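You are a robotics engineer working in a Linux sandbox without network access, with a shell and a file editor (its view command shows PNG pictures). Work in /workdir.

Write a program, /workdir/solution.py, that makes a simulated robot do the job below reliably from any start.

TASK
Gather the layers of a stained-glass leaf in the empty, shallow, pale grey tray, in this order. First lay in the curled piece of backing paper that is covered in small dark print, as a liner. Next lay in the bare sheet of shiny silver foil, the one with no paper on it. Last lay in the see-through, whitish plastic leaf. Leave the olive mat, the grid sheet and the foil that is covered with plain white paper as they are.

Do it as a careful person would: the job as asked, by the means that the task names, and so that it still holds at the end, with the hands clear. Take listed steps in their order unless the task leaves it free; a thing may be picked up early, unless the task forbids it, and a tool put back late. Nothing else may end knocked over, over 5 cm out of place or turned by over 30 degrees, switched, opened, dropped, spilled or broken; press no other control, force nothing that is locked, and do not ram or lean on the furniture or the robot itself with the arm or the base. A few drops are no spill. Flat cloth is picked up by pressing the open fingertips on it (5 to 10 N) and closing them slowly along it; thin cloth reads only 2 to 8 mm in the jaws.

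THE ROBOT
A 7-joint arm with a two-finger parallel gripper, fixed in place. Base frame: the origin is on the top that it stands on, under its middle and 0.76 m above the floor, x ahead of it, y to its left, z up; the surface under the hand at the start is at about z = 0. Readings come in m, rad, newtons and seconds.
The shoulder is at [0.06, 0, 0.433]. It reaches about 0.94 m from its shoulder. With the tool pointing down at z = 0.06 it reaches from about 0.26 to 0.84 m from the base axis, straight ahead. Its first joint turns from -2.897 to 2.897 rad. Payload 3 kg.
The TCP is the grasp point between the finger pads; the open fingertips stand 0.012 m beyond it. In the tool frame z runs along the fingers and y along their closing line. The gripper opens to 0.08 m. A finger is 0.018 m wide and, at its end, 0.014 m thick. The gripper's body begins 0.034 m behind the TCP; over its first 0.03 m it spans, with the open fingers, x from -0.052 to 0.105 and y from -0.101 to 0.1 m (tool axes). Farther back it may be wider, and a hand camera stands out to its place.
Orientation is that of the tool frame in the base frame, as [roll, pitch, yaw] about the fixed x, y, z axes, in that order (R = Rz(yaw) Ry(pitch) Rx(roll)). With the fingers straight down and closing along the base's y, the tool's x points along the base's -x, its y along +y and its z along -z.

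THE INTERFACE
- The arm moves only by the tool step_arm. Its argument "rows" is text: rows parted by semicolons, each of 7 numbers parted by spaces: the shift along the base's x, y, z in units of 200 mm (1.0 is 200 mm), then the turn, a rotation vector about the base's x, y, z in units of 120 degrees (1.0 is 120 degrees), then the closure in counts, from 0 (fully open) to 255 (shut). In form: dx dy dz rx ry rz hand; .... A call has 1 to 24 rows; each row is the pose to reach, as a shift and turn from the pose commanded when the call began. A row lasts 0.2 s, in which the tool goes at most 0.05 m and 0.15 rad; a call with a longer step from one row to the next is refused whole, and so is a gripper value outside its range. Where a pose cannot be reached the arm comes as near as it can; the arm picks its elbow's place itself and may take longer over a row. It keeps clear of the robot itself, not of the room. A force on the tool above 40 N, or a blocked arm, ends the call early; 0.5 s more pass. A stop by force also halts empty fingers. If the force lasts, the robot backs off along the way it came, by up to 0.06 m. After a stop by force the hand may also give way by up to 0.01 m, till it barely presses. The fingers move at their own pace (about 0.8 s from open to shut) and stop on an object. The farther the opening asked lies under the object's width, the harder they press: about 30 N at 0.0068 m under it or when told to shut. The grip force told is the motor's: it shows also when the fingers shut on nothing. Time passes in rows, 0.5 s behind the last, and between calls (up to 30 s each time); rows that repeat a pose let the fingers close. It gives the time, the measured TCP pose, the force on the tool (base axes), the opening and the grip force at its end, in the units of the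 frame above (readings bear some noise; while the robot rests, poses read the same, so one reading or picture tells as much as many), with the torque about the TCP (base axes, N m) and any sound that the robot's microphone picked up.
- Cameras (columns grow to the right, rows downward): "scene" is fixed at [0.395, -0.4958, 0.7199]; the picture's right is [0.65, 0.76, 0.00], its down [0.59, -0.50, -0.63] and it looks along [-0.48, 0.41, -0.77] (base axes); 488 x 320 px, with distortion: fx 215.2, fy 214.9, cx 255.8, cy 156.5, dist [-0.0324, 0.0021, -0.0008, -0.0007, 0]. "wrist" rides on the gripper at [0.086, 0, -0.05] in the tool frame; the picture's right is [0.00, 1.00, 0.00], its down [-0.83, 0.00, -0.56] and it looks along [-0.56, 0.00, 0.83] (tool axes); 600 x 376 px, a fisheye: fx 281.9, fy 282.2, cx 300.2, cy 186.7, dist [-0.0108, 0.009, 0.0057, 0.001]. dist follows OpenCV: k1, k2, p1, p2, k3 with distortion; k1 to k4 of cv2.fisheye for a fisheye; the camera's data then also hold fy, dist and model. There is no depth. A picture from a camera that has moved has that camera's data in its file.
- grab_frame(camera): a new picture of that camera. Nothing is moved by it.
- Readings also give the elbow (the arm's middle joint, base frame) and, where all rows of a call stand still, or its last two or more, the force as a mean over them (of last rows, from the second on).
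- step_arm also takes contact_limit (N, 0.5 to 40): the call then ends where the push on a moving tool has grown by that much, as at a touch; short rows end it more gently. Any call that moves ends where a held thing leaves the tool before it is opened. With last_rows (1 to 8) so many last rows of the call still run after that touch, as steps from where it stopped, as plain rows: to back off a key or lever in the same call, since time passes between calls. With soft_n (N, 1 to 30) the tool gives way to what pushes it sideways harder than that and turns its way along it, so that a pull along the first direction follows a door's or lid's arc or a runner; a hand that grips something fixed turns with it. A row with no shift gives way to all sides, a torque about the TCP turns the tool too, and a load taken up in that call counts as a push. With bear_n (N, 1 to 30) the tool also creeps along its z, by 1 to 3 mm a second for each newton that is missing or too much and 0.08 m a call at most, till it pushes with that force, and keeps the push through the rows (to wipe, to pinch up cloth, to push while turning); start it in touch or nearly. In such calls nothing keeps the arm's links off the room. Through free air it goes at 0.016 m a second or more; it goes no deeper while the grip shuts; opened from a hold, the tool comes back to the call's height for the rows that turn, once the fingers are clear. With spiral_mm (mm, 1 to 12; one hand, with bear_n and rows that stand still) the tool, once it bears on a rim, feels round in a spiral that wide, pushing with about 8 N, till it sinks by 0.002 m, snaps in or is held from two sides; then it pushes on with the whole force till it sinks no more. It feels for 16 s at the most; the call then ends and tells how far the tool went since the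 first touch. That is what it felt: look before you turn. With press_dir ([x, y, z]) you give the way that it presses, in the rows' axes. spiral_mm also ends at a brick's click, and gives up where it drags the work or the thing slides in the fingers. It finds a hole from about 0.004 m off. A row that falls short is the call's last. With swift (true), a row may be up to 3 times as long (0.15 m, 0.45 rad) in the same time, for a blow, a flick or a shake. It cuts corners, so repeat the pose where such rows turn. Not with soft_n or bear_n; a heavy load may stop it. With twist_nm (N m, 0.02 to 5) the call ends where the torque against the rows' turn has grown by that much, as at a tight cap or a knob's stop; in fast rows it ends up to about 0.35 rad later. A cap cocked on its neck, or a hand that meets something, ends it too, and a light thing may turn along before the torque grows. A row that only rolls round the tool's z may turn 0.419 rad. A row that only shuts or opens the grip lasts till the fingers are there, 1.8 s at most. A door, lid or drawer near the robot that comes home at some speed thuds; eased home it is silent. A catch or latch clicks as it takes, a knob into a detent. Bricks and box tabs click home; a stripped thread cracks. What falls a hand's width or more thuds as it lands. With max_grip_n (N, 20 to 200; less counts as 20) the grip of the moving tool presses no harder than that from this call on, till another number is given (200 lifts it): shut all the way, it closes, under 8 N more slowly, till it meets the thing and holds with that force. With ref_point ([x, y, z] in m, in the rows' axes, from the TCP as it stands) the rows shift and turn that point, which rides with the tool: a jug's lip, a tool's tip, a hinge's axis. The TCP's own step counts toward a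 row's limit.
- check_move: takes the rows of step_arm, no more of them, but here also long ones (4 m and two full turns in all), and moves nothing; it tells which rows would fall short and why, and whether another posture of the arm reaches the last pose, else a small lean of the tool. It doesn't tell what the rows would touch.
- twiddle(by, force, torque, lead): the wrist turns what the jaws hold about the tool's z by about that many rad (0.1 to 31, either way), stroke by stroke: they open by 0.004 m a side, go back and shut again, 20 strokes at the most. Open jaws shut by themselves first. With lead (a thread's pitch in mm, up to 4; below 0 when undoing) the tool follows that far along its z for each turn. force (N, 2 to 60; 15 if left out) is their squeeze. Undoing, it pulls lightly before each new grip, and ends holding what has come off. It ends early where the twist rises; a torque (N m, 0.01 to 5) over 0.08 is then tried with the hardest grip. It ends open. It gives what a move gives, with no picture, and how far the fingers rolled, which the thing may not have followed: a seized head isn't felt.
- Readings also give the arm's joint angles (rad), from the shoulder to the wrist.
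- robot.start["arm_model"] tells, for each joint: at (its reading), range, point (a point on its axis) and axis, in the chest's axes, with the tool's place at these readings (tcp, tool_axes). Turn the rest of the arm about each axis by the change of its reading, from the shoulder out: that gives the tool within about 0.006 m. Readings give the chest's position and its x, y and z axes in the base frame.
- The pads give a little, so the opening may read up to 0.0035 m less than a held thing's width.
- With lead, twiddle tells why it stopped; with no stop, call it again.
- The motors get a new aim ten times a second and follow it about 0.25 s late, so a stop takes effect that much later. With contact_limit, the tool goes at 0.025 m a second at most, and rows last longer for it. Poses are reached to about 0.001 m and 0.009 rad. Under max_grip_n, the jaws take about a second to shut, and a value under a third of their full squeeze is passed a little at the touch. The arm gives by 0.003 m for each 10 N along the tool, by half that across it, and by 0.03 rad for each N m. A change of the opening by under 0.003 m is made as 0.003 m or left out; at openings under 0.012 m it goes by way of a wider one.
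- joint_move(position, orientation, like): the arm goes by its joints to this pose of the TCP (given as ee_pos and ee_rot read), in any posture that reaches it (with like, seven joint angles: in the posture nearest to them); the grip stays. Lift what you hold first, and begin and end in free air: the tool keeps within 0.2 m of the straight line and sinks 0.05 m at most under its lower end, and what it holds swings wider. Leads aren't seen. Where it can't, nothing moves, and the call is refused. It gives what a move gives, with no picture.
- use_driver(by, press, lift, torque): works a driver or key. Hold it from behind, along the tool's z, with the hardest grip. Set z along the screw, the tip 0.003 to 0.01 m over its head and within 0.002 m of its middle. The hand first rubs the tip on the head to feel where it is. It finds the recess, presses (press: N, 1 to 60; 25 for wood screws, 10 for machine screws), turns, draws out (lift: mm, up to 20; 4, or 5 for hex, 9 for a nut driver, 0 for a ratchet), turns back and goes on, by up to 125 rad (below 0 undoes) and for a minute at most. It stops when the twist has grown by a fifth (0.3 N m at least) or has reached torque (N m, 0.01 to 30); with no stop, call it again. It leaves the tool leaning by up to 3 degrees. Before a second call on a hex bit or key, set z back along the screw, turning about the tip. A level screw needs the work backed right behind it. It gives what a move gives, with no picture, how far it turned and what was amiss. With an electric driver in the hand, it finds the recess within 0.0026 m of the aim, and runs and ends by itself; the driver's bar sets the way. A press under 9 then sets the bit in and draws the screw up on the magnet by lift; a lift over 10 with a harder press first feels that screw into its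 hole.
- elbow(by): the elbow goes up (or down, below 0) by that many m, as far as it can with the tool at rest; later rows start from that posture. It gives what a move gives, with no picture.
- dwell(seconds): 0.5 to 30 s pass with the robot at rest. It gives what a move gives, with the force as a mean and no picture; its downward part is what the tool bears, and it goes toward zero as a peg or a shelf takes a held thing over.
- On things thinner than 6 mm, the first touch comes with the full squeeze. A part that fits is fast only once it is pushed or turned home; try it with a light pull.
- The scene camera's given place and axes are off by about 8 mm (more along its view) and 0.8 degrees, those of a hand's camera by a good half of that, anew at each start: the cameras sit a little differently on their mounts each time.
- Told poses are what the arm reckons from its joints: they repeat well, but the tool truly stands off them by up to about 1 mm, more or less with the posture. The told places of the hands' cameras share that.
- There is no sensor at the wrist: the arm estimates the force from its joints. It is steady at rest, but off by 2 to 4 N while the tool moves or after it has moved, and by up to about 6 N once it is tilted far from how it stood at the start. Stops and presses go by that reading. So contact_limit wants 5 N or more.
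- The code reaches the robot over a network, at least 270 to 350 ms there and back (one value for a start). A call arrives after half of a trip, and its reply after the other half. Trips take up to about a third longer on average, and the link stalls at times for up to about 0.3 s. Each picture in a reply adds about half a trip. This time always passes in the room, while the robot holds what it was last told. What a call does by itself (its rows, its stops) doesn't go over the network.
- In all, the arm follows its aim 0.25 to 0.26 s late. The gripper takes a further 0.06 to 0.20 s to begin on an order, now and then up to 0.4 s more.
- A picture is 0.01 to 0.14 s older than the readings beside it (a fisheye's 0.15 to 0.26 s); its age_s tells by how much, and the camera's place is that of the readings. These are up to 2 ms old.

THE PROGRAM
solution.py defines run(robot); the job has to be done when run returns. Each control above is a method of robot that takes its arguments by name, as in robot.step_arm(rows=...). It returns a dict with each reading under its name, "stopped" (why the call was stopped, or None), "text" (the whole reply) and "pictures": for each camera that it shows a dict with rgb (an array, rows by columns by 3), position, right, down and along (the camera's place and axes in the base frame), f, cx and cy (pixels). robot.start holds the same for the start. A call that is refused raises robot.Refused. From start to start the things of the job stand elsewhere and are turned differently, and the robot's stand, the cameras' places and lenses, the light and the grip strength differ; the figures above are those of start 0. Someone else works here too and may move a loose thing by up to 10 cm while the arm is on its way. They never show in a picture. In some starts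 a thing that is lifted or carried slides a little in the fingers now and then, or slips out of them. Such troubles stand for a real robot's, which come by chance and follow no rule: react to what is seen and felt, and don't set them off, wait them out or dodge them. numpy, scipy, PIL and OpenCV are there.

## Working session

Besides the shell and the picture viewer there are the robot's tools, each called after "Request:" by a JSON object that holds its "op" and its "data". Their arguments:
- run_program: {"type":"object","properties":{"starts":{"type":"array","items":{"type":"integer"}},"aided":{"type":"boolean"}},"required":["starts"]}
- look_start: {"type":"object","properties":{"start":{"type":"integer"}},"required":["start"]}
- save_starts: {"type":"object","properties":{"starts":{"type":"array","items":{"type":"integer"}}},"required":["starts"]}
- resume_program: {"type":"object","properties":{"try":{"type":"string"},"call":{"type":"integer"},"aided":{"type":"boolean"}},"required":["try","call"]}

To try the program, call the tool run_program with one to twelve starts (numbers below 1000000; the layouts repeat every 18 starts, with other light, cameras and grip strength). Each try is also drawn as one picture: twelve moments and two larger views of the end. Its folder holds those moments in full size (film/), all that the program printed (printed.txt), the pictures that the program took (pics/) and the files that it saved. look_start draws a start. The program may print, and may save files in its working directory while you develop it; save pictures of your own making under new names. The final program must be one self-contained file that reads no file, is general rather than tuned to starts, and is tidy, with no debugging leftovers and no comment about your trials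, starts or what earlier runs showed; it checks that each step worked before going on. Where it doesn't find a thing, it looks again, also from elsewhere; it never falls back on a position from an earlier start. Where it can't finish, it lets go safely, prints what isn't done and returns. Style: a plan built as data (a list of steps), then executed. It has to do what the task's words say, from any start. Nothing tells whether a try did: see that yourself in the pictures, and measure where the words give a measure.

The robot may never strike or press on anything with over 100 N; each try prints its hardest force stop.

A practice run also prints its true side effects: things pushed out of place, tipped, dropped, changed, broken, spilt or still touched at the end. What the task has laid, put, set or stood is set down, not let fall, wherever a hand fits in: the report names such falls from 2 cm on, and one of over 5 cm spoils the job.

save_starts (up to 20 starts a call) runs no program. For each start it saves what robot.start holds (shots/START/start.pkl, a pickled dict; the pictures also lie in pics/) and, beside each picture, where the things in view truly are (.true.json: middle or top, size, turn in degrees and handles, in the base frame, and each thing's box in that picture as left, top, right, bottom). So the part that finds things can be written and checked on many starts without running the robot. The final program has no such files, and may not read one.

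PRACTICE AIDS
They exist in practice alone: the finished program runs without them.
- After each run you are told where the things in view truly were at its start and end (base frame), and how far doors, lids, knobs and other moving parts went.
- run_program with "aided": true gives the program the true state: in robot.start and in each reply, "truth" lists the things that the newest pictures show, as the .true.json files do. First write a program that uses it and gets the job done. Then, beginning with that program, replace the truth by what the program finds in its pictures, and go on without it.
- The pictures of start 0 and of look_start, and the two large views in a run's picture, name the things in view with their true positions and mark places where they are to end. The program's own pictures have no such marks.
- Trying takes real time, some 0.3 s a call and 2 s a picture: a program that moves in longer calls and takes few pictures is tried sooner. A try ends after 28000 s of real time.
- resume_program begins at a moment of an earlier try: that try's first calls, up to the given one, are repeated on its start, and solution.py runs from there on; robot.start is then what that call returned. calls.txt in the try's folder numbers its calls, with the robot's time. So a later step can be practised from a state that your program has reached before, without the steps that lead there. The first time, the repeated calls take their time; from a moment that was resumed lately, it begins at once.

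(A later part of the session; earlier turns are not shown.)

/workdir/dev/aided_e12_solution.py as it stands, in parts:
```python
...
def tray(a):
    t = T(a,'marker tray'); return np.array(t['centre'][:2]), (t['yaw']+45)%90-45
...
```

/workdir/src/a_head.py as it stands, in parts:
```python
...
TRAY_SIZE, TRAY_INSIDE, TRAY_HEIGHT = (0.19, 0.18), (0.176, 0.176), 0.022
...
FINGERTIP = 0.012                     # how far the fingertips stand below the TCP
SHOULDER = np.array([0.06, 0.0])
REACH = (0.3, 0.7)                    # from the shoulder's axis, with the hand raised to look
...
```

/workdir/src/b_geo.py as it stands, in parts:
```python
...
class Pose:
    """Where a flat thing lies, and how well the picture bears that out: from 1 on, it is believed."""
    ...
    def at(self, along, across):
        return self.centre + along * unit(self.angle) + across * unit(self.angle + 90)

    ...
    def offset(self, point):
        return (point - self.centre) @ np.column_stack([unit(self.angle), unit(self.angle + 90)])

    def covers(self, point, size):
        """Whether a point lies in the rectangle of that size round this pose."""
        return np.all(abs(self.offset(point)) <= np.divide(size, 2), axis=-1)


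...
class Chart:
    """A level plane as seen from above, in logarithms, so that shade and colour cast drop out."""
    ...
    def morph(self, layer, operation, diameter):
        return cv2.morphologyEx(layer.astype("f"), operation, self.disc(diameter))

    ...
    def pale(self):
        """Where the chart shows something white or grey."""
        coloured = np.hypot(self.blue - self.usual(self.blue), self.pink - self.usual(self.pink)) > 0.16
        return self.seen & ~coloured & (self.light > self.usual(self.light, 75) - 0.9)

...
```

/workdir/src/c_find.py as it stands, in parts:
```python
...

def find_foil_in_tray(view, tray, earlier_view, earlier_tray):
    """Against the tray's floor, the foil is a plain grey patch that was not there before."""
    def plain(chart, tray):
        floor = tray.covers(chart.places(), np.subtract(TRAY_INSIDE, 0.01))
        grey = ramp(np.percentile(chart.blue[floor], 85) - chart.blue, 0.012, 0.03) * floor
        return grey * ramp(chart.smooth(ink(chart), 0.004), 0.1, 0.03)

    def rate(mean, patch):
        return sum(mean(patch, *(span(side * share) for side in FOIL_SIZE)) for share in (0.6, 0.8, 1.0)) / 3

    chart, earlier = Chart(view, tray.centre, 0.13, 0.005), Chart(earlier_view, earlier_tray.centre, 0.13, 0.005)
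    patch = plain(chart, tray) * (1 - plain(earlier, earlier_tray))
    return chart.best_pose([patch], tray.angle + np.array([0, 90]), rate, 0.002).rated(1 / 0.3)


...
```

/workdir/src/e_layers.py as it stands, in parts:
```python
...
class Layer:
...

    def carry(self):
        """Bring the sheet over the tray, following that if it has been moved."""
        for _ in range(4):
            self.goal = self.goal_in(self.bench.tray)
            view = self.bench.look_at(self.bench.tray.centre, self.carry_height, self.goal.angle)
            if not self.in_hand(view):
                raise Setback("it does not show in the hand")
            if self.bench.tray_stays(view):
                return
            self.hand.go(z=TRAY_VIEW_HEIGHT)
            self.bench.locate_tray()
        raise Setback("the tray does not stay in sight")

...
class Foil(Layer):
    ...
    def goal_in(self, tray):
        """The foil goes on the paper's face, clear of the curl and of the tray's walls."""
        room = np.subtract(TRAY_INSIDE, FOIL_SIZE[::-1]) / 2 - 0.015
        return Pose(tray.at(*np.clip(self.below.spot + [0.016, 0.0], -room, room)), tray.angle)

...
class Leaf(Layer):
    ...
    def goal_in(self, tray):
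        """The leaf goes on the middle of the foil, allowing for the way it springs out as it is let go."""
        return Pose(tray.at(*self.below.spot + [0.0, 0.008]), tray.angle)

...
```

```bash
cd /workdir; python3 - <<'E'
def sub(p,a,b):
    s=open(p).read(); assert s.count(a)==1,(p,a); open(p,'w').write(s.replace(a,b))
sub('src/c_find.py','''def find_foil_in_tray(''','''def find_neighbours(view, tray):
    """The places round the tray where something dark or coloured stands."""
    chart = Chart(view, tray.centre, 0.25, TRAY_HEIGHT / 2, 0.002)
    things = chart.morph(chart.seen & ~chart.pale(), cv2.MORPH_OPEN, 0.008) > 0
    return chart.places()[things & ~tray.covers(chart.places(), TRAY_SIZE)]


def find_foil_in_tray(''')
sub('src/a_head.py','''SHOULDER = np''','''HALF_BODY = 0.106                     # the room that the gripper's body needs on either side
SHOULDER = np''')
p='src/e_layers.py'
sub(p,'''    def carry(self):''','''    def between_neighbours(self, goal, sweep=0.0):
        """Shift the hand's goal sideways till its body clears the things by the tray, even `sweep` to the right."""
        places = find_neighbours(self.below.view, self.below.tray)
        along, across = goal.offset(places[~self.bench.tray.covers(places, TRAY_SIZE)]).T
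        beside = across[abs(along) < 0.04]
        right, left = beside[beside < 0].max(initial=-1), beside[beside > 0].min(initial=1)
        return Pose(goal.at(0.0, np.clip(0.0, right + HALF_BODY + sweep, left - HALF_BODY)), goal.angle)

    def carry(self):''')
sub(p,'''        return Pose(tray.at(*np.clip(self.below.spot + [0.016, 0.0], -room, room)), tray.angle)''',
'''        spot = np.clip(self.below.spot + [0.016, 0.0], -room, room)
        return self.between_neighbours(Pose(tray.at(*spot), tray.angle))''')
sub(p,'''        return Pose(tray.at(*self.below.spot + [0.0, 0.008]), tray.angle)''',
'''        return self.between_neighbours(Pose(tray.at(*self.below.spot + [0.0, 0.008]), tray.angle), sweep=0.026)''')
E
for r in 058_start307 058_start202; do grep -n "pick up the foil" -A36 runs/$r/log.txt | grep "#.* t[0-9]\|==" | cut -c1-215; done
```

```text
61:== pick up the foil
62-  #55 t114 p[579.0,49.8,60.1] y94 r+0.3 F[-1.0,-2.5,0.3] w65.5 g0.0   flat  c[580,50,0] top0 o1.0 [[514,-5,0],[653,5,0],[646,105,0],[507,95,0]]
63-  #56 t117 p[579.0,49.7,15.3] y94 r+0.2 F[-3.3,-0.2,0.7] w65.5 g0.1 contact_limit   flat  c[580,50,0] top0 o1.0 [[514,-5,0],[653,5,0],[646,105,0],[507,95,0]]
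64-  #57 t118 p[579.2,49.7,13.5] y94 r+0.1 F[-2.0,-0.6,1.6] w65.5 g0.2   flat  c[580,50,0] top0 o1.0 [[514,-5,0],[653,5,0],[646,105,0],[507,95,0]]
65-  #58 t120 p[579.5,49.7,13.4] y94 r-0.0 F[-2.5,-0.4,6.6] w65.5 g0.1   flat  c[580,50,0] top0 o1.0 [[514,-5,0],[654,5,0],[647,105,0],[507,95,0]]
66-  #59 t125 p[580.1,49.1,13.7] y94 r-0.0 F[-2.7,-1.7,6.5] w1.7 g43.4   flat  c[575,53,7] top33 o0.57 [[536,-3,1],[596,37,33],[581,110,0],[531,96,10]]
67-  #60 t126 p[578.4,49.7,26.9] y94 r+0.2 F[-0.5,-1.6,-2.0] w1.7 g43.5   flat  c[574,54,17] top47 o0.57 [[536,-2,1],[603,35,47],[579,110,7],[529,96,7]]
70-== carry the foil to the tray
74-== lay the foil in
75-  #68 t141 p[195.3,525.7,50.0] y94 r+0.2 F[-3.3,1.3,1.2] w1.7 g43.8 contact_limit   flat  c[192,530,38] top70 o0.54 [[159,475,12],[220,511,70],[197,586,31],[147,571,24]]
76-  #69 t142 p[195.2,525.4,49.9] y94 r+0.2 F[-3.2,1.1,1.4] w1.7 g43.5   flat  c[192,529,38] top70 o0.54 [[159,475,11],[219,511,70],[197,585,31],[147,571,24]]
80-  #71 t144 p[195.2,525.4,49.9] y94 r+0.2 F[-3.3,1.3,1.2] w1.7 g43.8   flat  c[192,529,38] top70 o0.54 [[159,474,11],[219,511,70],[197,585,31],[147,571,24]]
81-  #72 t146 p[195.2,525.4,20.2] y94 r+0.2 F[-3.2,-1.0,0.4] w1.7 g43.5 contact_limit   flat  c[191,530,12] top40 o0.57 [[152,474,8],[221,511,40],[197,586,4],[146,572,7]]
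82-  #73 t147 p[195.2,525.5,17.7] y94 r+0.2 F[-2.5,-0.9,1.1] w1.7 g44.3   flat  c[191,530,11] top38 o0.57 [[152,475,11],[217,511,38],[197,586,4],[146,573,9]]
83-  #74 t154 p[195.1,525.5,17.7] y94 r+0.2 F[-2.5,-0.9,0.5] w12.5 g0.0   flat  c[191,530,12] top38 o0.61 [[147,475,11],[224,512,38],[201,586,11],[144,573,15]]
84-== smooth the foil out
85-  #75 t157 p[195.6,526.6,17.6] y94 r+0.1 F[-1.6,-1.1,9.0] w12.2 g0.1 bear_n   flat  c[191,531,12] top38 o0.62 [[148,477,13],[224,513,38],[202,587,10],[144,574,10]]
86-  #76 t158 p[196.0,526.5,17.7] y94 r-0.1 F[0.7,0.8,8.7] w29.5 g0.0 bear_n   flat  c[191,531,12] top38 o0.77 [[139,477,14],[232,516,38],[211,587,13],[137,574,12]]
87-  #77 t160 p[195.8,526.5,17.7] y94 r-0.0 F[-0.6,-0.4,9.3] w49.8 g0.0 bear_n   flat  c[189,530,12] top29 o0.87 [[131,478,16],[257,515,28],[214,584,20],[131,573,15]]
88-== see the foil lie in the tray
89-  #78 t162 p[195.2,525.8,26.2] y94 r-0.1 F[-2.5,-0.5,-1.2] w50.0 g0.1   flat  c[188,529,12] top30 o0.83 [[132,474,10],[255,511,30],[211,586,9],[131,571,22]]
90-  #79 t163 p[195.0,525.0,70.3] y94 r+0.3 F[-3.3,-0.8,0.2] w50.0 g0.1   flat  c[188,529,12] top30 o0.83 [[132,474,10],[255,511,30],[211,586,9],[131,571,22]]
94-== find the plastic leaf
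91:== pick up the foil
92-  #88 t163 p[530.0,99.4,59.9] y94 r-0.1 F[-1.0,0.0,-0.5] w65.5 g0.1   flat  c[530,100,0] top0 o1.0 [[464,45,0],[603,55,0],[596,155,0],[457,145,0]]
93-  #89 t166 p[529.1,99.3,15.1] y94 r-0.1 F[0.0,0.0,0.2] w65.5 g0.1 contact_limit   flat  c[530,100,0] top0 o1.0 [[464,45,0],[603,55,0],[596,155,0],[457,145,0]]
94-  #90 t167 p[529.9,99.6,13.2] y94 r+0.0 F[-1.2,1.0,2.5] w65.8 g0.1   flat  c[530,100,0] top0 o1.0 [[464,45,0],[603,55,0],[596,155,0],[457,145,0]]
95-  #91 t169 p[530.5,99.6,13.1] y94 r+0.1 F[-2.5,0.1,9.2] w65.8 g1.0   flat  c[531,100,0] top0 o1.0 [[464,45,0],[604,55,0],[597,155,0],[457,145,0]]
96-  #92 t173 p[530.6,99.9,13.1] y94 r-0.1 F[-1.4,-0.8,7.5] w1.8 g25.3   flat  c[532,101,4] top23 o0.74 [[494,48,2],[580,55,0],[572,154,2],[484,145,0]]
97-  #93 t175 p[529.8,99.8,25.8] y94 r+0.0 F[-1.4,-0.1,0.0] w1.8 g25.2   flat  c[531,100,11] top36 o0.71 [[495,48,0],[578,55,0],[569,154,0],[485,145,0]]
100-== carry the foil to the tray
104-== lay the foil in
105-  #101 t189 p[141.6,570.2,50.2] y86 r-0.1 F[-1.8,-0.1,0.5] w1.8 g25.1 contact_limit   flat  c[142,572,31] top61 o0.66 [[103,525,17],[178,520,12],[179,620,9],[106,622,17]]
106-  #102 t190 p[141.6,570.2,50.4] y86 r-0.1 F[-1.9,0.0,0.4] w1.8 g24.8   flat  c[142,572,31] top61 o0.64 [[102,525,17],[177,520,13],[179,620,9],[106,622,17]]
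110-  #104 t192 p[141.6,570.2,50.4] y86 r-0.1 F[-1.7,0.0,0.5] w1.8 g25.0   flat  c[142,572,31] top61 o0.64 [[102,525,17],[177,521,12],[179,620,9],[106,622,17]]
111-  #105 t194 p[141.9,570.4,20.3] y86 r-0.1 F[-1.0,-0.1,0.3] w1.8 g25.1 contact_limit   flat  c[143,572,10] top31 o0.71 [[98,526,11],[185,520,6],[190,619,4],[102,623,5]]
112-  #106 t195 p[142.0,570.3,17.7] y86 r-0.1 F[0.3,0.5,0.7] w1.8 g25.0   flat  c[143,572,9] top28 o0.71 [[98,526,11],[185,520,6],[190,619,4],[102,623,9]]
113-  #107 t197 p[142.0,570.2,17.7] y86 r-0.1 F[-1.4,0.2,0.8] w11.5 g0.0   flat  c[143,571,9] top27 o0.76 [[93,526,11],[188,518,6],[196,617,4],[97,623,9]]
114-== smooth the foil out
115-  #108 t200 p[141.9,571.6,17.4] y86 r-0.0 F[-0.5,-0.4,8.3] w11.2 g0.1 bear_n   flat  c[143,573,9] top27 o0.77 [[94,527,10],[188,520,6],[196,619,4],[97,624,9]]
116-  #109 t201 p[142.2,571.5,17.3] y86 r-0.0 F[-0.9,-0.5,9.7] w29.5 g0.0 bear_n   flat  c[144,573,8] top23 o0.91 [[85,528,11],[198,519,6],[205,618,6],[88,625,9]]
117-  #110 t203 p[142.4,571.7,17.3] y86 r+0.0 F[-1.1,0.0,10.1] w49.5 g0.1 bear_n   flat  c[144,573,6] top15 o1.0 [[75,529,10],[208,519,9],[214,618,6],[80,626,11]]
118-== see the foil lie in the tray
119-  #111 t205 p[141.3,570.0,26.1] y86 r+0.0 F[-0.9,-0.8,-0.2] w50.3 g0.0   flat  c[144,572,8] top20 o1.0 [[77,529,16],[206,517,8],[214,615,6],[83,626,12]]
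120-  #112 t206 p[142.1,570.0,70.1] y86 r+0.0 F[-0.9,-1.1,0.1] w50.3 g0.0   flat  c[144,572,8] top20 o1.0 [[77,529,16],[206,517,8],[214,615,6],[83,626,11]]
124-== find the plastic leaf
```

```bash
cd /workdir && cat dev/b.sh && wc -l src/*.py && cat src/*.py
```

```text
#!/bin/bash
cd /workdir; cat src/*.py "$@" > solution.py; python -m py_compile solution.py && python -m pyflakes solution.py 2>/dev/null; wc -l solution.py
   46 src/a_head.py
  147 src/b_geo.py
   52 src/b_geo2.py
  204 src/c_find.py
  221 src/d_hand.py
  281 src/e_layers.py
   65 src/f_plan.py
 1016 total
"""Lay the printed backing paper, the bare foil and the clear leaf into the tray, in that order.

Everything is found in pictures of the wrist camera, redrawn as charts seen from straight above.
Lengths are in metres and angles in degrees. The hand always points down; its yaw is the direction
in which its camera looks, and its jaws close across that direction.
"""
import itertools
from collections import Counter, namedtuple
from contextlib import suppress
from dataclasses import dataclass

import cv2
import numpy as np
from scipy.optimize import least_squares
from scipy.spatial.transform import Rotation

# The things.
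TRAY_SIZE, TRAY_INSIDE, TRAY_HEIGHT = (0.19, 0.18), (0.176, 0.176), 0.022
PRINT_SIZE, CURL_WIDTH, CURL_HEIGHT = (0.068, 0.094), 0.033, 0.009
FOIL_SIZE = (0.14, 0.10)
LEAF_RADIUS = 0.033

# The robot.
OPEN = 0.08
FINGERTIP = 0.012                     # how far the fingertips stand below the TCP
HALF_BODY = 0.106                     # the room that the gripper's body needs on either side
SHOULDER = np.array([0.06, 0.0])
REACH = (0.3, 0.7)                    # from the shoulder's axis, with the hand raised to look
AHEAD = 90.0                          # the yaw that looks across the table
HOME = (0.36, 0.30), 0.3, AHEAD       # a pose well clear of everything
UPRIGHT = [0.8, -0.1, 0.0, 2.6, 0.0, 0.7, -0.8]     # the joint angles there, with the elbow up
NEAR_THE_FOOT = 0.245                 # nearer to the shoulder's axis, the table is reached in this posture:
ELBOW_ASIDE = [-1.0, -0.7, 2.0, 2.9, 1.7, 0.6, -2.2]

# The way home for a forearm that lies behind the robot's mast: back round it, and over the shoulder.
ROUND_THE_MAST = [((-0.30, 0.38), 0.3, 0), ((-0.43, 0.14), 0.35, 60), ((-0.25, -0.04), 0.6, 90),
                  ((0.24, 0.06), 0.68, 90), HOME]

# Where the hand goes to look over the table, with its yaw.
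SURVEY_HEIGHT, TRAY_VIEW_HEIGHT = 0.27, 0.17
LOOKOUTS = [((0.20, 0.42), 90), ((0.36, 0.22), 150), ((0.42, 0.10), 90), ((0.45, 0.15), 20),
            ((0.55, 0.00), 90), ((0.50, 0.32), 70), ((0.28, 0.40), 130), ((0.05, 0.38), 90)]

RETRIES = 5                           # for each thing


# ---------------------------------------------------------------- geometry

def unit(angle):
    return np.array([np.cos(np.radians(angle)), np.sin(np.radians(angle))])


def nearest_turn(angle, wanted, period):
    """The angle that is equal to `angle` but for whole periods and lies nearest to `wanted`."""
    return angle + period * round((wanted - angle) / period)


@dataclass
class Pose:
    """Where a flat thing lies, and how well the picture bears that out: from 1 on, it is believed."""
    centre: np.ndarray
    angle: float = 0.0
    rating: float = 0.0

    def at(self, along, across):
        return self.centre + along * unit(self.angle) + across * unit(self.angle + 90)

    def rated(self, factor):
        return Pose(self.centre, self.angle, self.rating * factor)

    def offset(self, point):
        return (point - self.centre) @ np.column_stack([unit(self.angle), unit(self.angle + 90)])

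    def covers(self, point, size):
        """Whether a point lies in the rectangle of that size round this pose."""
        return np.all(abs(self.offset(point)) <= np.divide(size, 2), axis=-1)


class View:
    """A picture of the fisheye. `mount` shifts and turns the told camera, in its own axes."""

    def __init__(self, picture, mount):
        self.picture, self.mount = picture, mount

    def camera(self, mount=None):
        mount = self.mount if mount is None else mount
        axes = np.column_stack([self.picture[key] for key in ("right", "down", "along")])
        eye = self.picture["position"] + axes @ mount[:3]
        return eye, axes @ Rotation.from_rotvec(mount[3:]).as_matrix()

    def rays(self, points):
        eye, axes = self.camera()
        return (points - eye) @ axes

    def on_table(self, rays, mount=None):
        eye, axes = self.camera(mount)
        ways = rays @ axes.T
        return eye[:2] - ways[..., :2] * eye[2] / ways[..., 2:]

    def middle(self):
        return self.on_table(np.array([0.0, -0.1, 1.0]))

    def sample(self, points, whole=False):
        """The colours at a grid of points, and which are in sight: in front of the fingers, or `whole`."""
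        picture, k = self.picture, self.picture["dist"]
        x, y, z = np.moveaxis(self.rays(points), -1, 0)
        aside = np.hypot(x, y) + 1e-12
        angle = np.minimum(np.arctan2(aside, z), 1.3)
        scale = angle * np.polyval([k[3], k[2], k[1], k[0], 1], angle ** 2) / aside
        column = (picture["cx"] + picture["f"] * x * scale).astype("f")
        row = (picture["cy"] + picture["fy"] * y * scale).astype("f")
        rows, columns = picture["rgb"].shape[:2]
        seen = (angle < 1.02) & (column > 1) & (column < columns - 2) & (row > 1)
        colours = cv2.remap(picture["rgb"], column, row, cv2.INTER_CUBIC, borderMode=cv2.BORDER_REPLICATE)
        return colours, seen & (row < rows * (0.95 if whole else 0.69))

    def shows(self, pose, size):
        """Whether all of a rectangle on the table is in sight."""
        corners = [[[*pose.at(x * size[0], y * size[1]), 0.0] for x in (-0.5, 0.5)] for y in (-0.5, 0.5)]
        return bool(self.sample(np.array(corners))[1].all())


class Chart:
    """A level plane as seen from above, in logarithms, so that shade and colour cast drop out."""

    def __init__(self, view, centre, radius, height=0.0, step=0.001, whole=False):
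        self.centre, self.step, self.half = np.array(centre, float), step, round(radius / step)
        ticks = np.arange(-self.half, self.half + 1) * step
        x, y = np.meshgrid(centre[0] + ticks, centre[1] + ticks)
        colours, self.seen = view.sample(np.dstack([x, y, np.full_like(x, height)]), whole)
        red, green, blue = np.moveaxis(np.log(colours.astype("f") + 4), -1, 0)
        self.light = (red + green + blue) / 3
        self.blue = self.smooth(blue - red, 0.001)
        self.pink = self.smooth(red - green, 0.001)

    def points(self, pixels):
        return self.centre + (np.asarray(pixels) - self.half) * self.step

    def places(self):
        return self.points(np.dstack(np.indices(self.light.shape)[::-1]))

    def smooth(self, layer, sigma):
        return cv2.GaussianBlur(layer.astype("f"), (0, 0), sigma / self.step)

    def disc(self, diameter):
        size = 2 * round(diameter / self.step / 2) + 1
        return cv2.getStructuringElement(cv2.MORPH_ELLIPSE, (size, size))

    def morph(self, layer, operation, diameter):
        return cv2.morphologyEx(layer.astype("f"), operation, self.disc(diameter))

    def mean(self, layer, pose, size):
        return layer[pose.covers(self.places(), size)].mean()

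    def usual(self, layer, percentile=50):
        return np.percentile(layer[self.seen], percentile) if self.seen.any() else 0.0

    def pale(self):
        """Where the chart shows something white or grey."""
        coloured = np.hypot(self.blue - self.usual(self.blue), self.pink - self.usual(self.pink)) > 0.16
        return self.seen & ~coloured & (self.light > self.usual(self.light, 75) - 0.9)

    def best_pose(self, layers, angles, rate, step, within=np.inf):
        """Try a pattern at every angle, and at every place that is `within` so far of the centre.

        rate(mean, *layers) rates the pattern for all places at once; mean(layer, along, across)
        is the mean of a layer over that box, in the pattern's own axes.
        """
        shrink, half = self.step / step, int(self.half * self.step / step)
        size = (2 * half + 1,) * 2
        layers = [self.smooth(layer, step / 2) for layer in layers]
        allowed = (np.hypot(*np.indices(size) - half) * step <= within).astype("u1")

        def mean(layer, along, across):
            box = [2 * round((high - low) / step / 2 - 0.5) + 1 for low, high in (along, across)]
            shift = np.array([[1, 0, -sum(along) / 2 / step], [0, 1, -sum(across) / 2 / step]])
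            return cv2.warpAffine(cv2.blur(layer, box, borderType=cv2.BORDER_CONSTANT), shift, size)

        best = Pose(self.centre, 0.0, -np.inf)
        for angle in angles:
            turn = cv2.getRotationMatrix2D((self.half, self.half), float(angle), shrink)
            turn[:, 2] += half - self.half
            ratings = rate(mean, *(cv2.warpAffine(layer, turn, size) for layer in layers))
            _, rating, _, pixel = cv2.minMaxLoc(ratings, allowed)
            if rating > best.rating:
                best = Pose(Pose(self.centre, angle).at(*(np.array(pixel) - half) * step), float(angle), rating)
        return best


def ramp(value, low, high):
    return np.clip((value - low) / (high - low), 0, 1).astype("f")


# ---------------------------------------------------------------- the camera's true mount

def match_patches(first, second, reach, half=12):
    """Points of the table that two charts both show: where each of the two puts them."""
    a, b = (chart.smooth(chart.light, 0.001) - chart.smooth(chart.light, 0.005) for chart in (first, second))
    side = 2 * (half + reach) + 1
    shared = cv2.erode((first.seen & second.seen).astype("u1"), np.ones((side, side), "u1"), borderValue=0)
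    shared &= cv2.erode(first.pale().astype("u1"), np.ones((2 * half + 1,) * 2, "u1"))
    corners = cv2.goodFeaturesToTrack(np.clip(a, -0.08, 0.08), 250, 0.01, 10, mask=shared, blockSize=9)
    pairs = []
    for x, y in [] if corners is None else corners[:, 0].astype(int):
        wide = half + reach
        fit = cv2.matchTemplate(b[y - wide:y + wide + 1, x - wide:x + wide + 1],
                                a[y - half:y + half + 1, x - half:x + half + 1], cv2.TM_CCOEFF_NORMED)
        _, best, _, (column, row) = cv2.minMaxLoc(fit)
        if best < 0.7 or not (0 < column < 2 * reach and 0 < row < 2 * reach):
            continue
        before = np.array([fit[row, column - 1], fit[row - 1, column]])
        after = np.array([fit[row, column + 1], fit[row + 1, column]])
        shift = np.array([column, row]) - reach + (after - before) / (2 * (2 * best - after - before) + 1e-9)
        fit[max(row - 2, 0):row + 3, max(column - 2, 0):column + 3] = -1
        if fit.max() < best - 0.08:
            pairs.append([(x, y), (x, y) + shift])
    points = first.points(np.reshape(pairs, (-1, 2, 2)))
    return np.moveaxis(np.dstack([points, np.zeros((len(points), 2))]), 1, 0)


def fit_mount(views, mount, centre):
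    """Set `mount` so that the views agree about the table. Gives the number of points that agree."""
    for reach, tolerance in ((16, 0.002), (6, 0.0006), (6, 0.0004)):
        charts = [Chart(view, centre, 0.3) for view in views]
        matches = []
        for (one, first), (other, second) in itertools.combinations(zip(views, charts), 2):
            here, there = match_patches(first, second, reach)
            eyes = one.camera()[0], other.camera()[0]
            parallax = (here - eyes[0])[:, :2] / eyes[0][2] - (there - eyes[1])[:, :2] / eyes[1][2]
            parallax /= np.linalg.norm(parallax, axis=1, keepdims=True) + 1e-9
            matches.append((one, one.rays(here), other, other.rays(there), parallax))

        def misfits(guess):
            # A raised point strays only along its parallax, so the two parts are weighed apart.
            parts = [guess / np.repeat([0.007, 0.014], 3)]
            for one, here, other, there, parallax in matches:
                stray = (one.on_table(here, guess) - other.on_table(there, guess)) / tolerance
                parts += [np.sum(stray * parallax, axis=1), np.sum(stray * parallax[:, ::-1] * [1, -1], axis=1)]
            return np.concatenate(parts)

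        result = least_squares(misfits, mount, loss="cauchy", x_scale=0.003)
        mount[:] = result.x
    return np.count_nonzero(abs(result.fun[6:]) < 1.5) // 2


# ---------------------------------------------------------------- finding the things

def span(length, middle=0.0):
    return middle - length / 2, middle + length / 2


def oriented(axis, across, along):
    """A box that lies `across` the given axis of a pattern and `along` the other."""
    return (tuple(sorted(across)), along)[::1 - 2 * axis]


def filled(mean, layer, size, margin=0.012):
    """How evenly a layer fills a rectangle, less how much of it there is beside the rectangle."""
    halves = [((-side / 2, 0), (0, side / 2)) for side in size]
    inside = np.array([mean(layer, *box) for box in itertools.product(*halves)])
    strips = [oriented(axis, span(margin, sign * (size[axis] + margin) / 2), span(size[1 - axis]))
              for axis, sign in itertools.product((0, 1), (1, -1))]
    beside = np.array([mean(layer, *box) for box in strips])
    return (inside.mean(0) + inside.min(0) - beside.mean(0) - beside.max(0)) / 2


def outlined(mean, layers, box):
    """How much of a box's outline is a step in the layers."""
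    total = 0
    for axis in (0, 1):
        before, after = (oriented(axis, (0, sign * 0.003), span(0.008)) for sign in (-1, 1))
        steps = np.tanh(sum(abs(mean(layer, *after) - mean(layer, *before)) for layer in layers))
        total = total + sum(mean(steps, *oriented(axis, span(0.001, at), box[1 - axis])) for at in box[axis]) / 4
    return total


def near(angle):
    return angle + np.arange(-7, 8)


def match_tray(chart, angles, step, within=np.inf):
    """The tray is bluer than the table and ends in a thin bright rim."""
    def rate(mean, blue, pale, rim):
        total = 0
        for axis, sign in itertools.product((0, 1), (1, -1)):
            inner, outer = (oriented(axis, span(0.009, side * sign * 0.007), span(0.012)) for side in (-1, 1))
            shares = mean(pale, *inner) + 1e-6, mean(pale, *outer) + 1e-6
            rise = ramp(mean(blue, *inner) / shares[0] - mean(blue, *outer) / shares[1], 0.01, 0.05)
            line = mean(rim, *oriented(axis, span(0.003), span(0.012))) - mean(rim, *inner)
            wall = rise * (np.minimum(*shares) > 0.6) * (0.3 + 0.7 * ramp(line, 0.0, 0.7))
            place = span(0.001, sign * (TRAY_SIZE[axis] / 2 - 0.001))
            total = total + mean(wall, *oriented(axis, place, span(TRAY_SIZE[1 - axis]))) / 4
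        return total

    pale, rim = chart.pale(), ramp(chart.morph(chart.light, cv2.MORPH_TOPHAT, 0.008), 0.03, 0.12)
    return chart.best_pose([chart.blue * pale, pale, rim * chart.seen], angles, rate, step, within).rated(1 / 0.3)


def fit_tray(view, rough, within=np.inf):
    chart = Chart(view, rough.centre, 0.16, TRAY_HEIGHT, whole=True)
    return match_tray(chart, np.r_[near(rough.angle), near(rough.angle + 90)], 0.001, within)


def find_tray(view, centre, radius):
    chart = Chart(view, centre, radius + 0.14, TRAY_HEIGHT, whole=True)
< truncated lines 317-688 >
..., and `goal` the hand's pose for laying it in. `spot` is where it
    came to lie, in the tray's axes.
    """

    way_out = np.zeros(2)

    def __init__(self, bench, below=None):
        self.bench, self.hand, self.below = bench, bench.hand, below
        self.pose = self.view = self.grip = self.goal = self.tray = self.spot = None
        self.doubted = False

    def locate(self):
        self.bench.straighten()
        self.pose, self.view = self.bench.locate(self.find, self.look_heights, self.pose)

    def reach_down(self, grip, opening, z):
        self.hand.go(grip.centre, 0.06, grip.angle, opening)
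        self.hand.lower(z)
        self.grip = grip

    def left_behind(self, view):
        return self.find(view, self.pose.centre, 0.1).rating >= 0.5

    def pick_up(self):
        self.grasp()
        self.hand.persist(self.hand.pose().centre + self.way_out, self.carry_height, step=0.02)
        view = self.bench.look()
        if self.left_behind(view) or not self.in_hand(view):
            raise Setback("it did not come along")

    def between_neighbours(self, goal, sweep=0.0):
        """Shift the hand's goal sideways till its body clears the things by the tray, even `sweep` to the right."""
        places = find_neighbours(self.below.view, self.below.tray)
        along, across = goal.offset(places[~self.bench.tray.covers(places, TRAY_SIZE)]).T
        beside = across[abs(along) < 0.04]
        right, left = beside[beside < 0].max(initial=-1), beside[beside > 0].min(initial=1)
        return Pose(goal.at(0.0, np.clip(0.0, right + HALF_BODY + sweep, left - HALF_BODY)), goal.angle)

    def carry(self):
        """Bring the sheet over the tray, following that if it has been moved."""
        for _ in range(4):
            self.goal = self.goal_in(self.bench.tray)
            view = self.bench.look_at(self.bench.tray.centre, self.carry_height, self.goal.angle)
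            if not self.in_hand(view):
                raise Setback("it does not show in the hand")
            if self.bench.tray_stays(view):
                return
            self.hand.go(z=TRAY_VIEW_HEIGHT)
            self.bench.locate_tray()
        raise Setback("the tray does not stay in sight")

    def set_down(self, pose):
        self.hand.go(pose.centre, yaw=pose.angle, step=0.02)
        self.hand.lower(self.release_height)
        self.release()
        self.grip = None

    def lay(self):
        """Let go only after a last look at the tray. One doubt is settled from higher up."""
        self.hand.go(self.goal.centre, yaw=self.goal.angle, step=0.02)
        self.hand.lower(self.last_look_height)
        if not self.doubted and not self.bench.tray_stays(self.bench.look()):
            self.doubted = True
            raise Setback("the tray does not show where it stood")
        self.set_down(self.goal)

    def withdraw(self):
        self.hand.rise(0.07)
        self.hand.go(z=max(self.hand.aim[2], 0.1), opening=OPEN)

    def lies_in_tray(self):
        """Look into the tray and, where the sheet does not show, once more from lower down."""
        self.withdraw()
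        for z in (TRAY_VIEW_HEIGHT, TRAY_VIEW_HEIGHT - 0.03):
            self.view = self.bench.locate_tray(z)
            self.tray = self.bench.tray
            pose = self.find_in_tray()
            if pose:
                self.spot = self.tray.offset(pose.centre)
                return True
        return False

    def check(self):
        if not self.lies_in_tray():
            self.goal = None
            raise Setback("it does not show there")

    def recover(self):
        """Get clear after a setback, and give the step to go on with. In doubt, the jaws open low down."""
        self.hand.rise(self.carry_height)
        if self.grip:
            view = self.bench.look()
            if not self.left_behind(view):
                if self.in_hand(view):
                    return self.carry
                self.set_down(self.goal or self.grip)
        self.withdraw()
        carried, self.grip, self.goal = self.goal, None, None
        return self.check if carried and self.lies_in_tray() else self.locate

    def give_up(self):
        """Lay the sheet back where it came from."""
        self.hand.rise(self.carry_height)
        if self.grip:
            self.set_down(Pose(self.grip.centre + self.way_out, self.grip.angle))
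        self.withdraw()
        self.hand.go(z=TRAY_VIEW_HEIGHT)


class Paper(Layer):
    """The paper is taken by its curl, which stands up from the table."""

    find = staticmethod(find_paper)
    look_heights, carry_height, last_look_height, release_height = (0.18, 0.13), 0.105, 0.03, 0.021
    way_out = np.array([0.02, 0.0])
    on_curl = (-0.0465, -0.029)

    def grip_on(self, face):
        return Pose(face.at(*self.on_curl), nearest_turn(face.angle + 90, AHEAD, 180))

    def get_at_curl(self):
        """Take a posture that reaches the curl with some room to spare. Tells whether there is one."""
        grip = self.grip_on(self.pose)
        outward = grip.centre - SHOULDER
        if np.linalg.norm(outward) > NEAR_THE_FOOT:
            return True
        with suppress(self.bench.robot.Refused):
            self.hand.swing(self.hand.aim[:2], self.hand.aim[2], self.hand.aim[3], ELBOW_ASIDE)
        return self.hand.reaches([(SHOULDER + 0.97 * outward, z, grip.angle) for z in (0.06, 0.04, 0.019)])

    def draw_near(self):
        """Where the curl lies too near the robot, hook one finger behind it and draw the paper out."""
        for _ in range(3):
            if self.get_at_curl():
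                return
            yaw = self.pose.angle + 158
            hook = Pose(self.pose.at(-0.078, 0.0) - OPEN / 2 * unit(yaw + 90), self.pose.angle)
            self.hand.go(hook.at(0.04, 0.0), 0.07, yaw, OPEN)
            self.hand.go(hook.centre, 0.035, step=0.02)
            self.hand.lower(0.0195)
            self.hand.go(hook.at(0.036, -0.006), step=0.005)
            self.hand.go(z=0.04, step=0.01)
            self.locate()
        raise Setback("its curl stays out of reach")

    def grasp(self):
        self.reach_down(self.grip_on(self.pose), 0.055, 0.019)
        self.hand.persist(opening=0.006, rows=12)
        self.hand.lift_off()

    def in_hand(self, view):
        """Print shows just before the pad on whose side the face lay."""
        hand, side = self.hand.pose(), np.sign(self.grip.offset(self.pose.centre)[1])
        chart = Chart(view, hand.centre, 0.04, self.hand.height() - FINGERTIP, 0.0005, whole=True)
        before_pad = Pose(hand.at(-0.014, 0.012 * side), hand.angle)
        return chart.mean(ground(chart) - chart.light, before_pad, (0.012, 0.022)) > 0.035

    def goal_in(self, tray):
        """The curl goes to the near side, which leaves the flat face for the other layers."""
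        face = Pose(tray.at(0.002, -0.002), tray.angle)
        return Pose(face.at(*self.on_curl), nearest_turn(face.angle + self.grip.angle - self.pose.angle, AHEAD, 360))

    def release(self):
        self.hand.persist(opening=0.043, rows=8)

    def find_in_tray(self):
        face = find_paper(self.view, self.tray.centre, 0.08)
        whole = Pose(face.at(-CURL_WIDTH / 2, 0.0), face.angle)
        inside = self.bench.tray_holds(whole, np.add(PRINT_SIZE, (CURL_WIDTH, 0.0)) - 0.02)
        return face if face.rating >= 0.8 and inside else None


class Foil(Layer):
    """The foil is pinched up in a pleat, which is smoothed out again in the tray."""

    find = staticmethod(find_foil)
    look_heights, carry_height, last_look_height, release_height = (0.17, 0.17), 0.1, 0.05, 0.02

    def grasp(self):
        self.reach_down(Pose(self.pose.centre, nearest_turn(self.pose.angle + 90, AHEAD, 180)), 0.066, 0.015)
        self.hand.stroke(0.0028, self.grip.centre, opening=0.0, rows=12)
        self.hand.lift_off()

    def in_hand(self, view):
        """The pleat keeps the jaws from shutting."""
        return 0.0007 < self.hand.reading["gripper_width"] < 0.008

    def goal_in(self, tray):
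        """The foil goes on the paper's face, clear of the curl and of the tray's walls."""
        room = np.subtract(TRAY_INSIDE, FOIL_SIZE[::-1]) / 2 - 0.015
        spot = np.clip(self.below.spot + [0.016, 0.0], -room, room)
        return self.between_neighbours(Pose(tray.at(*spot), tray.angle))

    def release(self):
        self.hand.persist(z=0.0175)
        self.hand.persist(opening=0.012, rows=2)

    def smooth(self):
        """Press the fingertips on both sides of the pleat and draw them apart."""
        self.hand.move(rows=8, bear_n=9)
        for opening in (0.03, 0.05):
            self.hand.move(opening=opening, rows=5, bear_n=9)

    def find_in_tray(self):
        foil = find_foil_in_tray(self.view, self.tray, self.below.view, self.below.tray)
        return foil if foil.rating >= 1 else None


class Leaf(Layer):
    """One finger stands on the table; the other slides the leaf against it, until it arches between them."""

    look_heights, carry_height, last_look_height, release_height = (0.17, 0.11), 0.065, 0.045, 0.036

    def find(self, view, centre, radius):
        return find_leaf(view, centre, radius, self.bench.tray)

    def draw_clear(self):
        """Where the leaf lies against the tray, draw it away under the fingertips."""
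        tray, half = self.bench.tray, np.divide(TRAY_SIZE, 2)
        for _ in range(2):
            away = self.pose.centre - tray.at(*np.clip(tray.offset(self.pose.centre), -half, half))
            gap = np.linalg.norm(away) - LEAF_RADIUS
            if gap > 0.006:
                return
            leaf = Pose(self.pose.centre, np.degrees(np.arctan2(away[1], away[0])))
            self.hand.go(leaf.at(0.008, 0.0), 0.06, nearest_turn(leaf.angle, AHEAD, 180), 0.014)
            self.hand.lower(0.015)
            self.hand.stroke(0.0025, leaf.at(0.022 - gap, 0.0), opening=0.014, rows=6)
            self.withdraw()
            self.locate()

    def free_side(self):
        """The direction in which a finger has room on the table beside the leaf, within the arm's reach."""
        chart = Chart(self.view, self.pose.centre, 0.07)
        taken = cluttered(chart) | self.bench.tray.covers(chart.places(), np.add(TRAY_SIZE, 0.004))

        def hindrance(side):
            finger = Pose(self.pose.centre + (LEAF_RADIUS + 0.01) * unit(side), side)
            return chart.mean(taken, finger, (0.02, 0.024)) + abs(side) / 500

        for side in sorted(range(-120, 181, 15), key=hindrance):
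            if self.hand.reaches([(self.pose.centre, 0.06, 90 + side / 2), (self.pose.centre, 0.01, 90 + side)]):
                return side
        raise Setback("it lies out of reach")

    def grasp(self):
        leaf = Pose(self.pose.centre, self.free_side())
        self.hand.roll = 1.0        # so that the standing finger touches first and the leaf cannot pass under it
        self.reach_down(Pose(leaf.at(0.0075, 0.0), leaf.angle + 90), 0.054, 0.015)
        self.hand.stroke(0.0035, leaf.at(0.0225, 0.0), opening=0.018, rows=6, ease=0.7)
        self.hand.lift_off()

    def in_hand(self, view):
        """The arch presses on the pads, or veins show somewhere between them."""
        hand = self.hand.pose()
        chart = Chart(view, hand.centre, 0.05, self.hand.height(), 0.0005, whole=True)
        lines = veins(chart)
        between = [Pose(hand.at(along, 0.0), hand.angle) for along in np.arange(-0.012, 0.025, 0.006)]
        veined = any(chart.mean(lines, spot, (0.012, 0.01)) > 0.065 for spot in between)
        return veined or self.hand.reading["gripper_force"] > 0.8

    def goal_in(self, tray):
        """The leaf goes on the middle of the foil, allowing for the way it springs out as it is let go."""
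        return self.between_neighbours(Pose(tray.at(*self.below.spot + [0.0, 0.008]), tray.angle), sweep=0.026)

    def release(self):
        """Lay the leaf down about its hanging edge; then only the finger at its other edge gives way."""
        self.hand.persist(self.hand.pose().at(0.0, -0.01), 0.022, step=0.003)
        self.hand.persist(self.hand.pose().at(0.0, -0.016), opening=0.05, rows=8)

    def find_in_tray(self):
        leaf = find_leaf_in_tray(self.view, self.tray, self.below.view, self.below.tray)
        return leaf if leaf.rating >= 1 and self.bench.tray_holds(leaf, (LEAF_RADIUS * 1.4,) * 2) else None


# ---------------------------------------------------------------- the plan

Step = namedtuple("Step", "words owner action")


def build_plan(bench):
    paper = Paper(bench)
    foil = Foil(bench, below=paper)
    leaf = Leaf(bench, below=foil)
    return [
        Step("bring the elbow up", bench, bench.straighten),
        Step("look over the table", bench, bench.survey),
        Step("find the tray", bench, bench.sight_tray),

        Step("find the printed paper", paper, paper.locate),
        Step("bring the paper within reach", paper, paper.draw_near),
        Step("pick up the paper", paper, paper.pick_up),
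        Step("carry the paper to the tray", paper, paper.carry),
        Step("lay the paper in", paper, paper.lay),
        Step("see the paper lie in the tray", paper, paper.check),

        Step("find the bare foil", foil, foil.locate),
        Step("pick up the foil", foil, foil.pick_up),
        Step("carry the foil to the tray", foil, foil.carry),
        Step("lay the foil in", foil, foil.lay),
        Step("smooth the foil out", foil, foil.smooth),
        Step("see the foil lie in the tray", foil, foil.check),

        Step("find the plastic leaf", leaf, leaf.locate),
        Step("draw the leaf clear of the tray", leaf, leaf.draw_clear),
        Step("pick up the leaf", leaf, leaf.pick_up),
        Step("carry the leaf to the tray", leaf, leaf.carry),
        Step("lay the leaf in", leaf, leaf.lay),
        Step("see the leaf lie in the tray", leaf, leaf.check),
    ]


def execute(plan, troubles):
    """Work through the plan, taking up again after a setback. Gives the steps that are left."""
    actions, setbacks = [step.action for step in plan], Counter()
    index, recovering = 0, False
    while index < len(plan) and setbacks[plan[index].owner] <= RETRIES:
        step = plan[index]
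        try:
            if recovering:
                index, recovering = actions.index(step.owner.recover()), False
            else:
                step.action()
                index += 1
        except troubles as trouble:
            print(f"Could not {step.words}: {trouble}")
            setbacks[step.owner] += 1
            recovering = True
    return plan[index:]


def run(robot):
    bench, troubles = Bench(robot), (Setback, robot.Refused)
    left = execute(build_plan(bench), troubles)
    if not left:
        print("The paper, the foil and the leaf lie in the tray.")
        return
    with suppress(*troubles):
        left[0].owner.give_up()
    print("Not done:", "; ".join(step.words for step in left))
```

```bash
cd /workdir && sed -n 68,204p src/c_find.py
```

```text
def ink(chart):
    """Thin, dark, colourless strokes on an even pale ground."""
    blank = ground(chart)
    even = chart.morph(blank, cv2.MORPH_GRADIENT, 0.006) < 0.15
    bright = blank > chart.usual(chart.light, 75) - 0.5
    colour = abs(chart.blue - chart.smooth(chart.blue, 0.005))
    return ramp(blank - chart.light - 2 * colour, 0.04, 0.14) * chart.pale() * even * bright


def find_paper(view, centre, radius):
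    """The pose of the printed face, pointing away from the blank curl along one of its long sides."""
    def rate_face(mean, strokes):
        return filled(mean, strokes, PRINT_SIZE)

    def rate_whole(mean, strokes, light, blue, curl_light, curl_blue):
        face = span(PRINT_SIZE[0]), span(PRINT_SIZE[1])
        curl = span(CURL_WIDTH, -(PRINT_SIZE[0] + CURL_WIDTH) / 2), face[1]
        return (3 * rate_face(mean, strokes) + outlined(mean, (light, blue), face)
                + outlined(mean, (curl_light, curl_blue), curl))

    chart = Chart(view, centre, radius + 0.07, 0.001)
    rough = chart.best_pose([ink(chart)], range(0, 180, 6), rate_face, 0.003)
    low, high = (Chart(view, rough.centre, 0.11, height) for height in (0.001, CURL_HEIGHT))
    layers = [ink(low), ground(low) / 0.2, low.blue / 0.05, ground(high) / 0.2, high.blue / 0.05]
    fine = low.best_pose(layers, range(0, 360, 4), rate_whole, 0.002, within=0.015)
    fine = low.best_pose(layers, near(fine.angle), rate_whole, 0.001, within=0.015)
    one_sheet = ramp(ground(low)[fine.covers(low.places(), (0.05, 0.06))].std(), 0.08, 0.055)
    return Pose(fine.centre, fine.angle, rough.rating / 0.12 * one_sheet * view.shows(fine, PRINT_SIZE))


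def find_foil(view, centre, radius):
    """The bare foil is a whole rectangle of glints and shades."""
    def glitter(chart):
        blank, white = chart.morph(chart.light, cv2.MORPH_CLOSE, 0.004), chart.usual(chart.light, 75)
        lightest, darkest = (chart.morph(blank, way, 0.012) for way in (cv2.MORPH_DILATE, cv2.MORPH_ERODE))
        relief = chart.morph(blank, cv2.MORPH_TOPHAT, 0.02) + chart.morph(blank, cv2.MORPH_BLACKHAT, 0.02)
        return ramp(relief, 0.05, 0.2) * chart.pale() * (lightest > white - 0.15) * (darkest > white - 0.7)

    def rate_glitter(mean, spots):
        return filled(mean, spots, FOIL_SIZE)

    def rate_whole(mean, spots, light, blue):
        return rate_glitter(mean, spots) + outlined(mean, (light, blue), [span(side) for side in FOIL_SIZE])

    chart = Chart(view, centre, radius + 0.1)
    rough = chart.best_pose([glitter(chart)], range(0, 180, 6), rate_glitter, 0.003)
    chart = Chart(view, rough.centre, 0.15)
    layers = [glitter(chart), chart.light / 0.2, chart.blue / 0.05]
    fine = chart.best_pose(layers, range(0, 180, 2), rate_whole, 0.002)
    fine = chart.best_pose(layers, near(fine.angle), rate_whole, 0.001)
    return Pose(fine.centre, fine.angle, rough.rating / 0.3 * view.shows(fine, FOIL_SIZE))


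def veins(chart):
    """How far thin bright lines stand out."""
    return chart.morph(chart.smooth(chart.light, 0.0007), cv2.MORPH_TOPHAT, 0.008)


def patches(mean, layer, count, distance, size):
    """A layer's means over square patches that stand in a circle."""
    places = [distance * unit(angle) for angle in np.arange(count) * 360 / count]
    return np.array([mean(layer, span(size, x), span(size, y)) for x, y in places])


def cluttered(chart):
    """Where there are hard edges or colours, and so no bare table."""
    return (chart.morph(chart.light, cv2.MORPH_GRADIENT, 0.008) > 0.3) | ~chart.pale()


def find_leaf(view, centre, radius, tray):
    """On the table, the leaf is a round patch of faint veins, a little lighter and bluer than the wood."""
    def rate(mean, *layers):
        blue, light, lines, rough = (patches(mean, layer, 4, 0.012, 0.016) for layer in layers)
        blue_ring, light_ring, lines_ring, rough_ring = (patches(mean, layer, 12, 0.04, 0.01) for layer in layers)
        bluer = blue.min(0) - blue_ring
        bare = (ramp(bluer, 0.005, 0.022) * (bluer < 0.08) * ramp(lines.min(0) - lines_ring, -0.003, 0.003)
                * ramp(rough_ring, 0.4, 0.1))
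        lighter = light.mean(0) - np.median(light_ring[:6] + light_ring[6:], axis=0) / 2
        return (np.sort(bare, axis=0)[3:6].mean(0) * ramp(lighter, 0.0, 0.02) * ramp(lighter, 0.3, 0.2)
                * ramp(rough.max(0), 0.3, 0.05))

    chart = Chart(view, centre, radius + 0.05)
    rough = cluttered(chart) | tray.covers(chart.places(), TRAY_INSIDE)
    leaf = chart.best_pose([chart.blue, chart.light, veins(chart), rough], [0], rate, 0.002)
    chart = Chart(view, leaf.centre, 0.055, step=0.0005)
    places = chart.places()
    for _ in range(8):
        away = np.linalg.norm(places - leaf.centre, axis=-1)
        tint = chart.blue - np.percentile(chart.blue[(away > 0.036) & (away < 0.046)], 40)
        weight = ramp(tint, 0.01, 0.025) * (away < LEAF_RADIUS) + 1e-9
        leaf.centre = np.tensordot(weight, places, 2) / weight.sum()
    lines = veins(chart)
    drawn = (lines > 0.6 * np.percentile(lines[away < 0.025], 85)) & (tint > 0.005) & (away < LEAF_RADIUS + 0.003)
    drawn = chart.morph(drawn, cv2.MORPH_CLOSE, 0.003).astype("u1")
    _, labels, stats, _ = cv2.connectedComponentsWithStats(drawn)
    if len(stats) > 1:
        largest = places[labels == 1 + stats[1:, cv2.CC_STAT_AREA].argmax()]
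        middle, size = cv2.minEnclosingCircle(largest.astype("f") * 1000)
        if abs(size / 1000 - LEAF_RADIUS) < 0.004:
            leaf.centre = np.array(middle) / 1000
    return leaf.rated(1 / 0.45)


def find_neighbours(view, tray):
    """The places round the tray where something dark or coloured stands."""
    chart = Chart(view, tray.centre, 0.25, TRAY_HEIGHT / 2, 0.002)
    things = chart.morph(chart.seen & ~chart.pale(), cv2.MORPH_OPEN, 0.008) > 0
    return chart.places()[things & ~tray.covers(chart.places(), TRAY_SIZE)]


def find_foil_in_tray(view, tray, earlier_view, earlier_tray):
    """Against the tray's floor, the foil is a plain grey patch that was not there before."""
    def plain(chart, tray):
        floor = tray.covers(chart.places(), np.subtract(TRAY_INSIDE, 0.01))
        grey = ramp(np.percentile(chart.blue[floor], 85) - chart.blue, 0.012, 0.03) * floor
        return grey * ramp(chart.smooth(ink(chart), 0.004), 0.1, 0.03)

    def rate(mean, patch):
        return sum(mean(patch, *(span(side * share) for side in FOIL_SIZE)) for share in (0.6, 0.8, 1.0)) / 3

    chart, earlier = Chart(view, tray.centre, 0.13, 0.005), Chart(earlier_view, earlier_tray.centre, 0.13, 0.005)
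    patch = plain(chart, tray) * (1 - plain(earlier, earlier_tray))
    return chart.best_pose([patch], tray.angle + np.array([0, 90]), rate, 0.002).rated(1 / 0.3)


def find_leaf_in_tray(view, tray, earlier_view, earlier_tray):
    """On the foil, the leaf is a round patch of bright veins that were not there before."""
    def rate(mean, lines):
        return patches(mean, lines, 4, 0.012, 0.02).mean(0) - patches(mean, lines, 12, 0.04, 0.01).mean(0)

    chart, earlier = Chart(view, tray.centre, 0.13, 0.008), Chart(earlier_view, earlier_tray.centre, 0.13, 0.008)
    known = chart.morph(chart.smooth(ramp(veins(earlier), 0.03, 0.1), 0.002) > 0.3, cv2.MORPH_DILATE, 0.016)
    lines = ramp(veins(chart), 0.03, 0.1) * (1 - known) * tray.covers(chart.places(), np.subtract(TRAY_INSIDE, 0.01))
    return chart.best_pose([lines], [0], rate, 0.002).rated(1 / 0.15)
```

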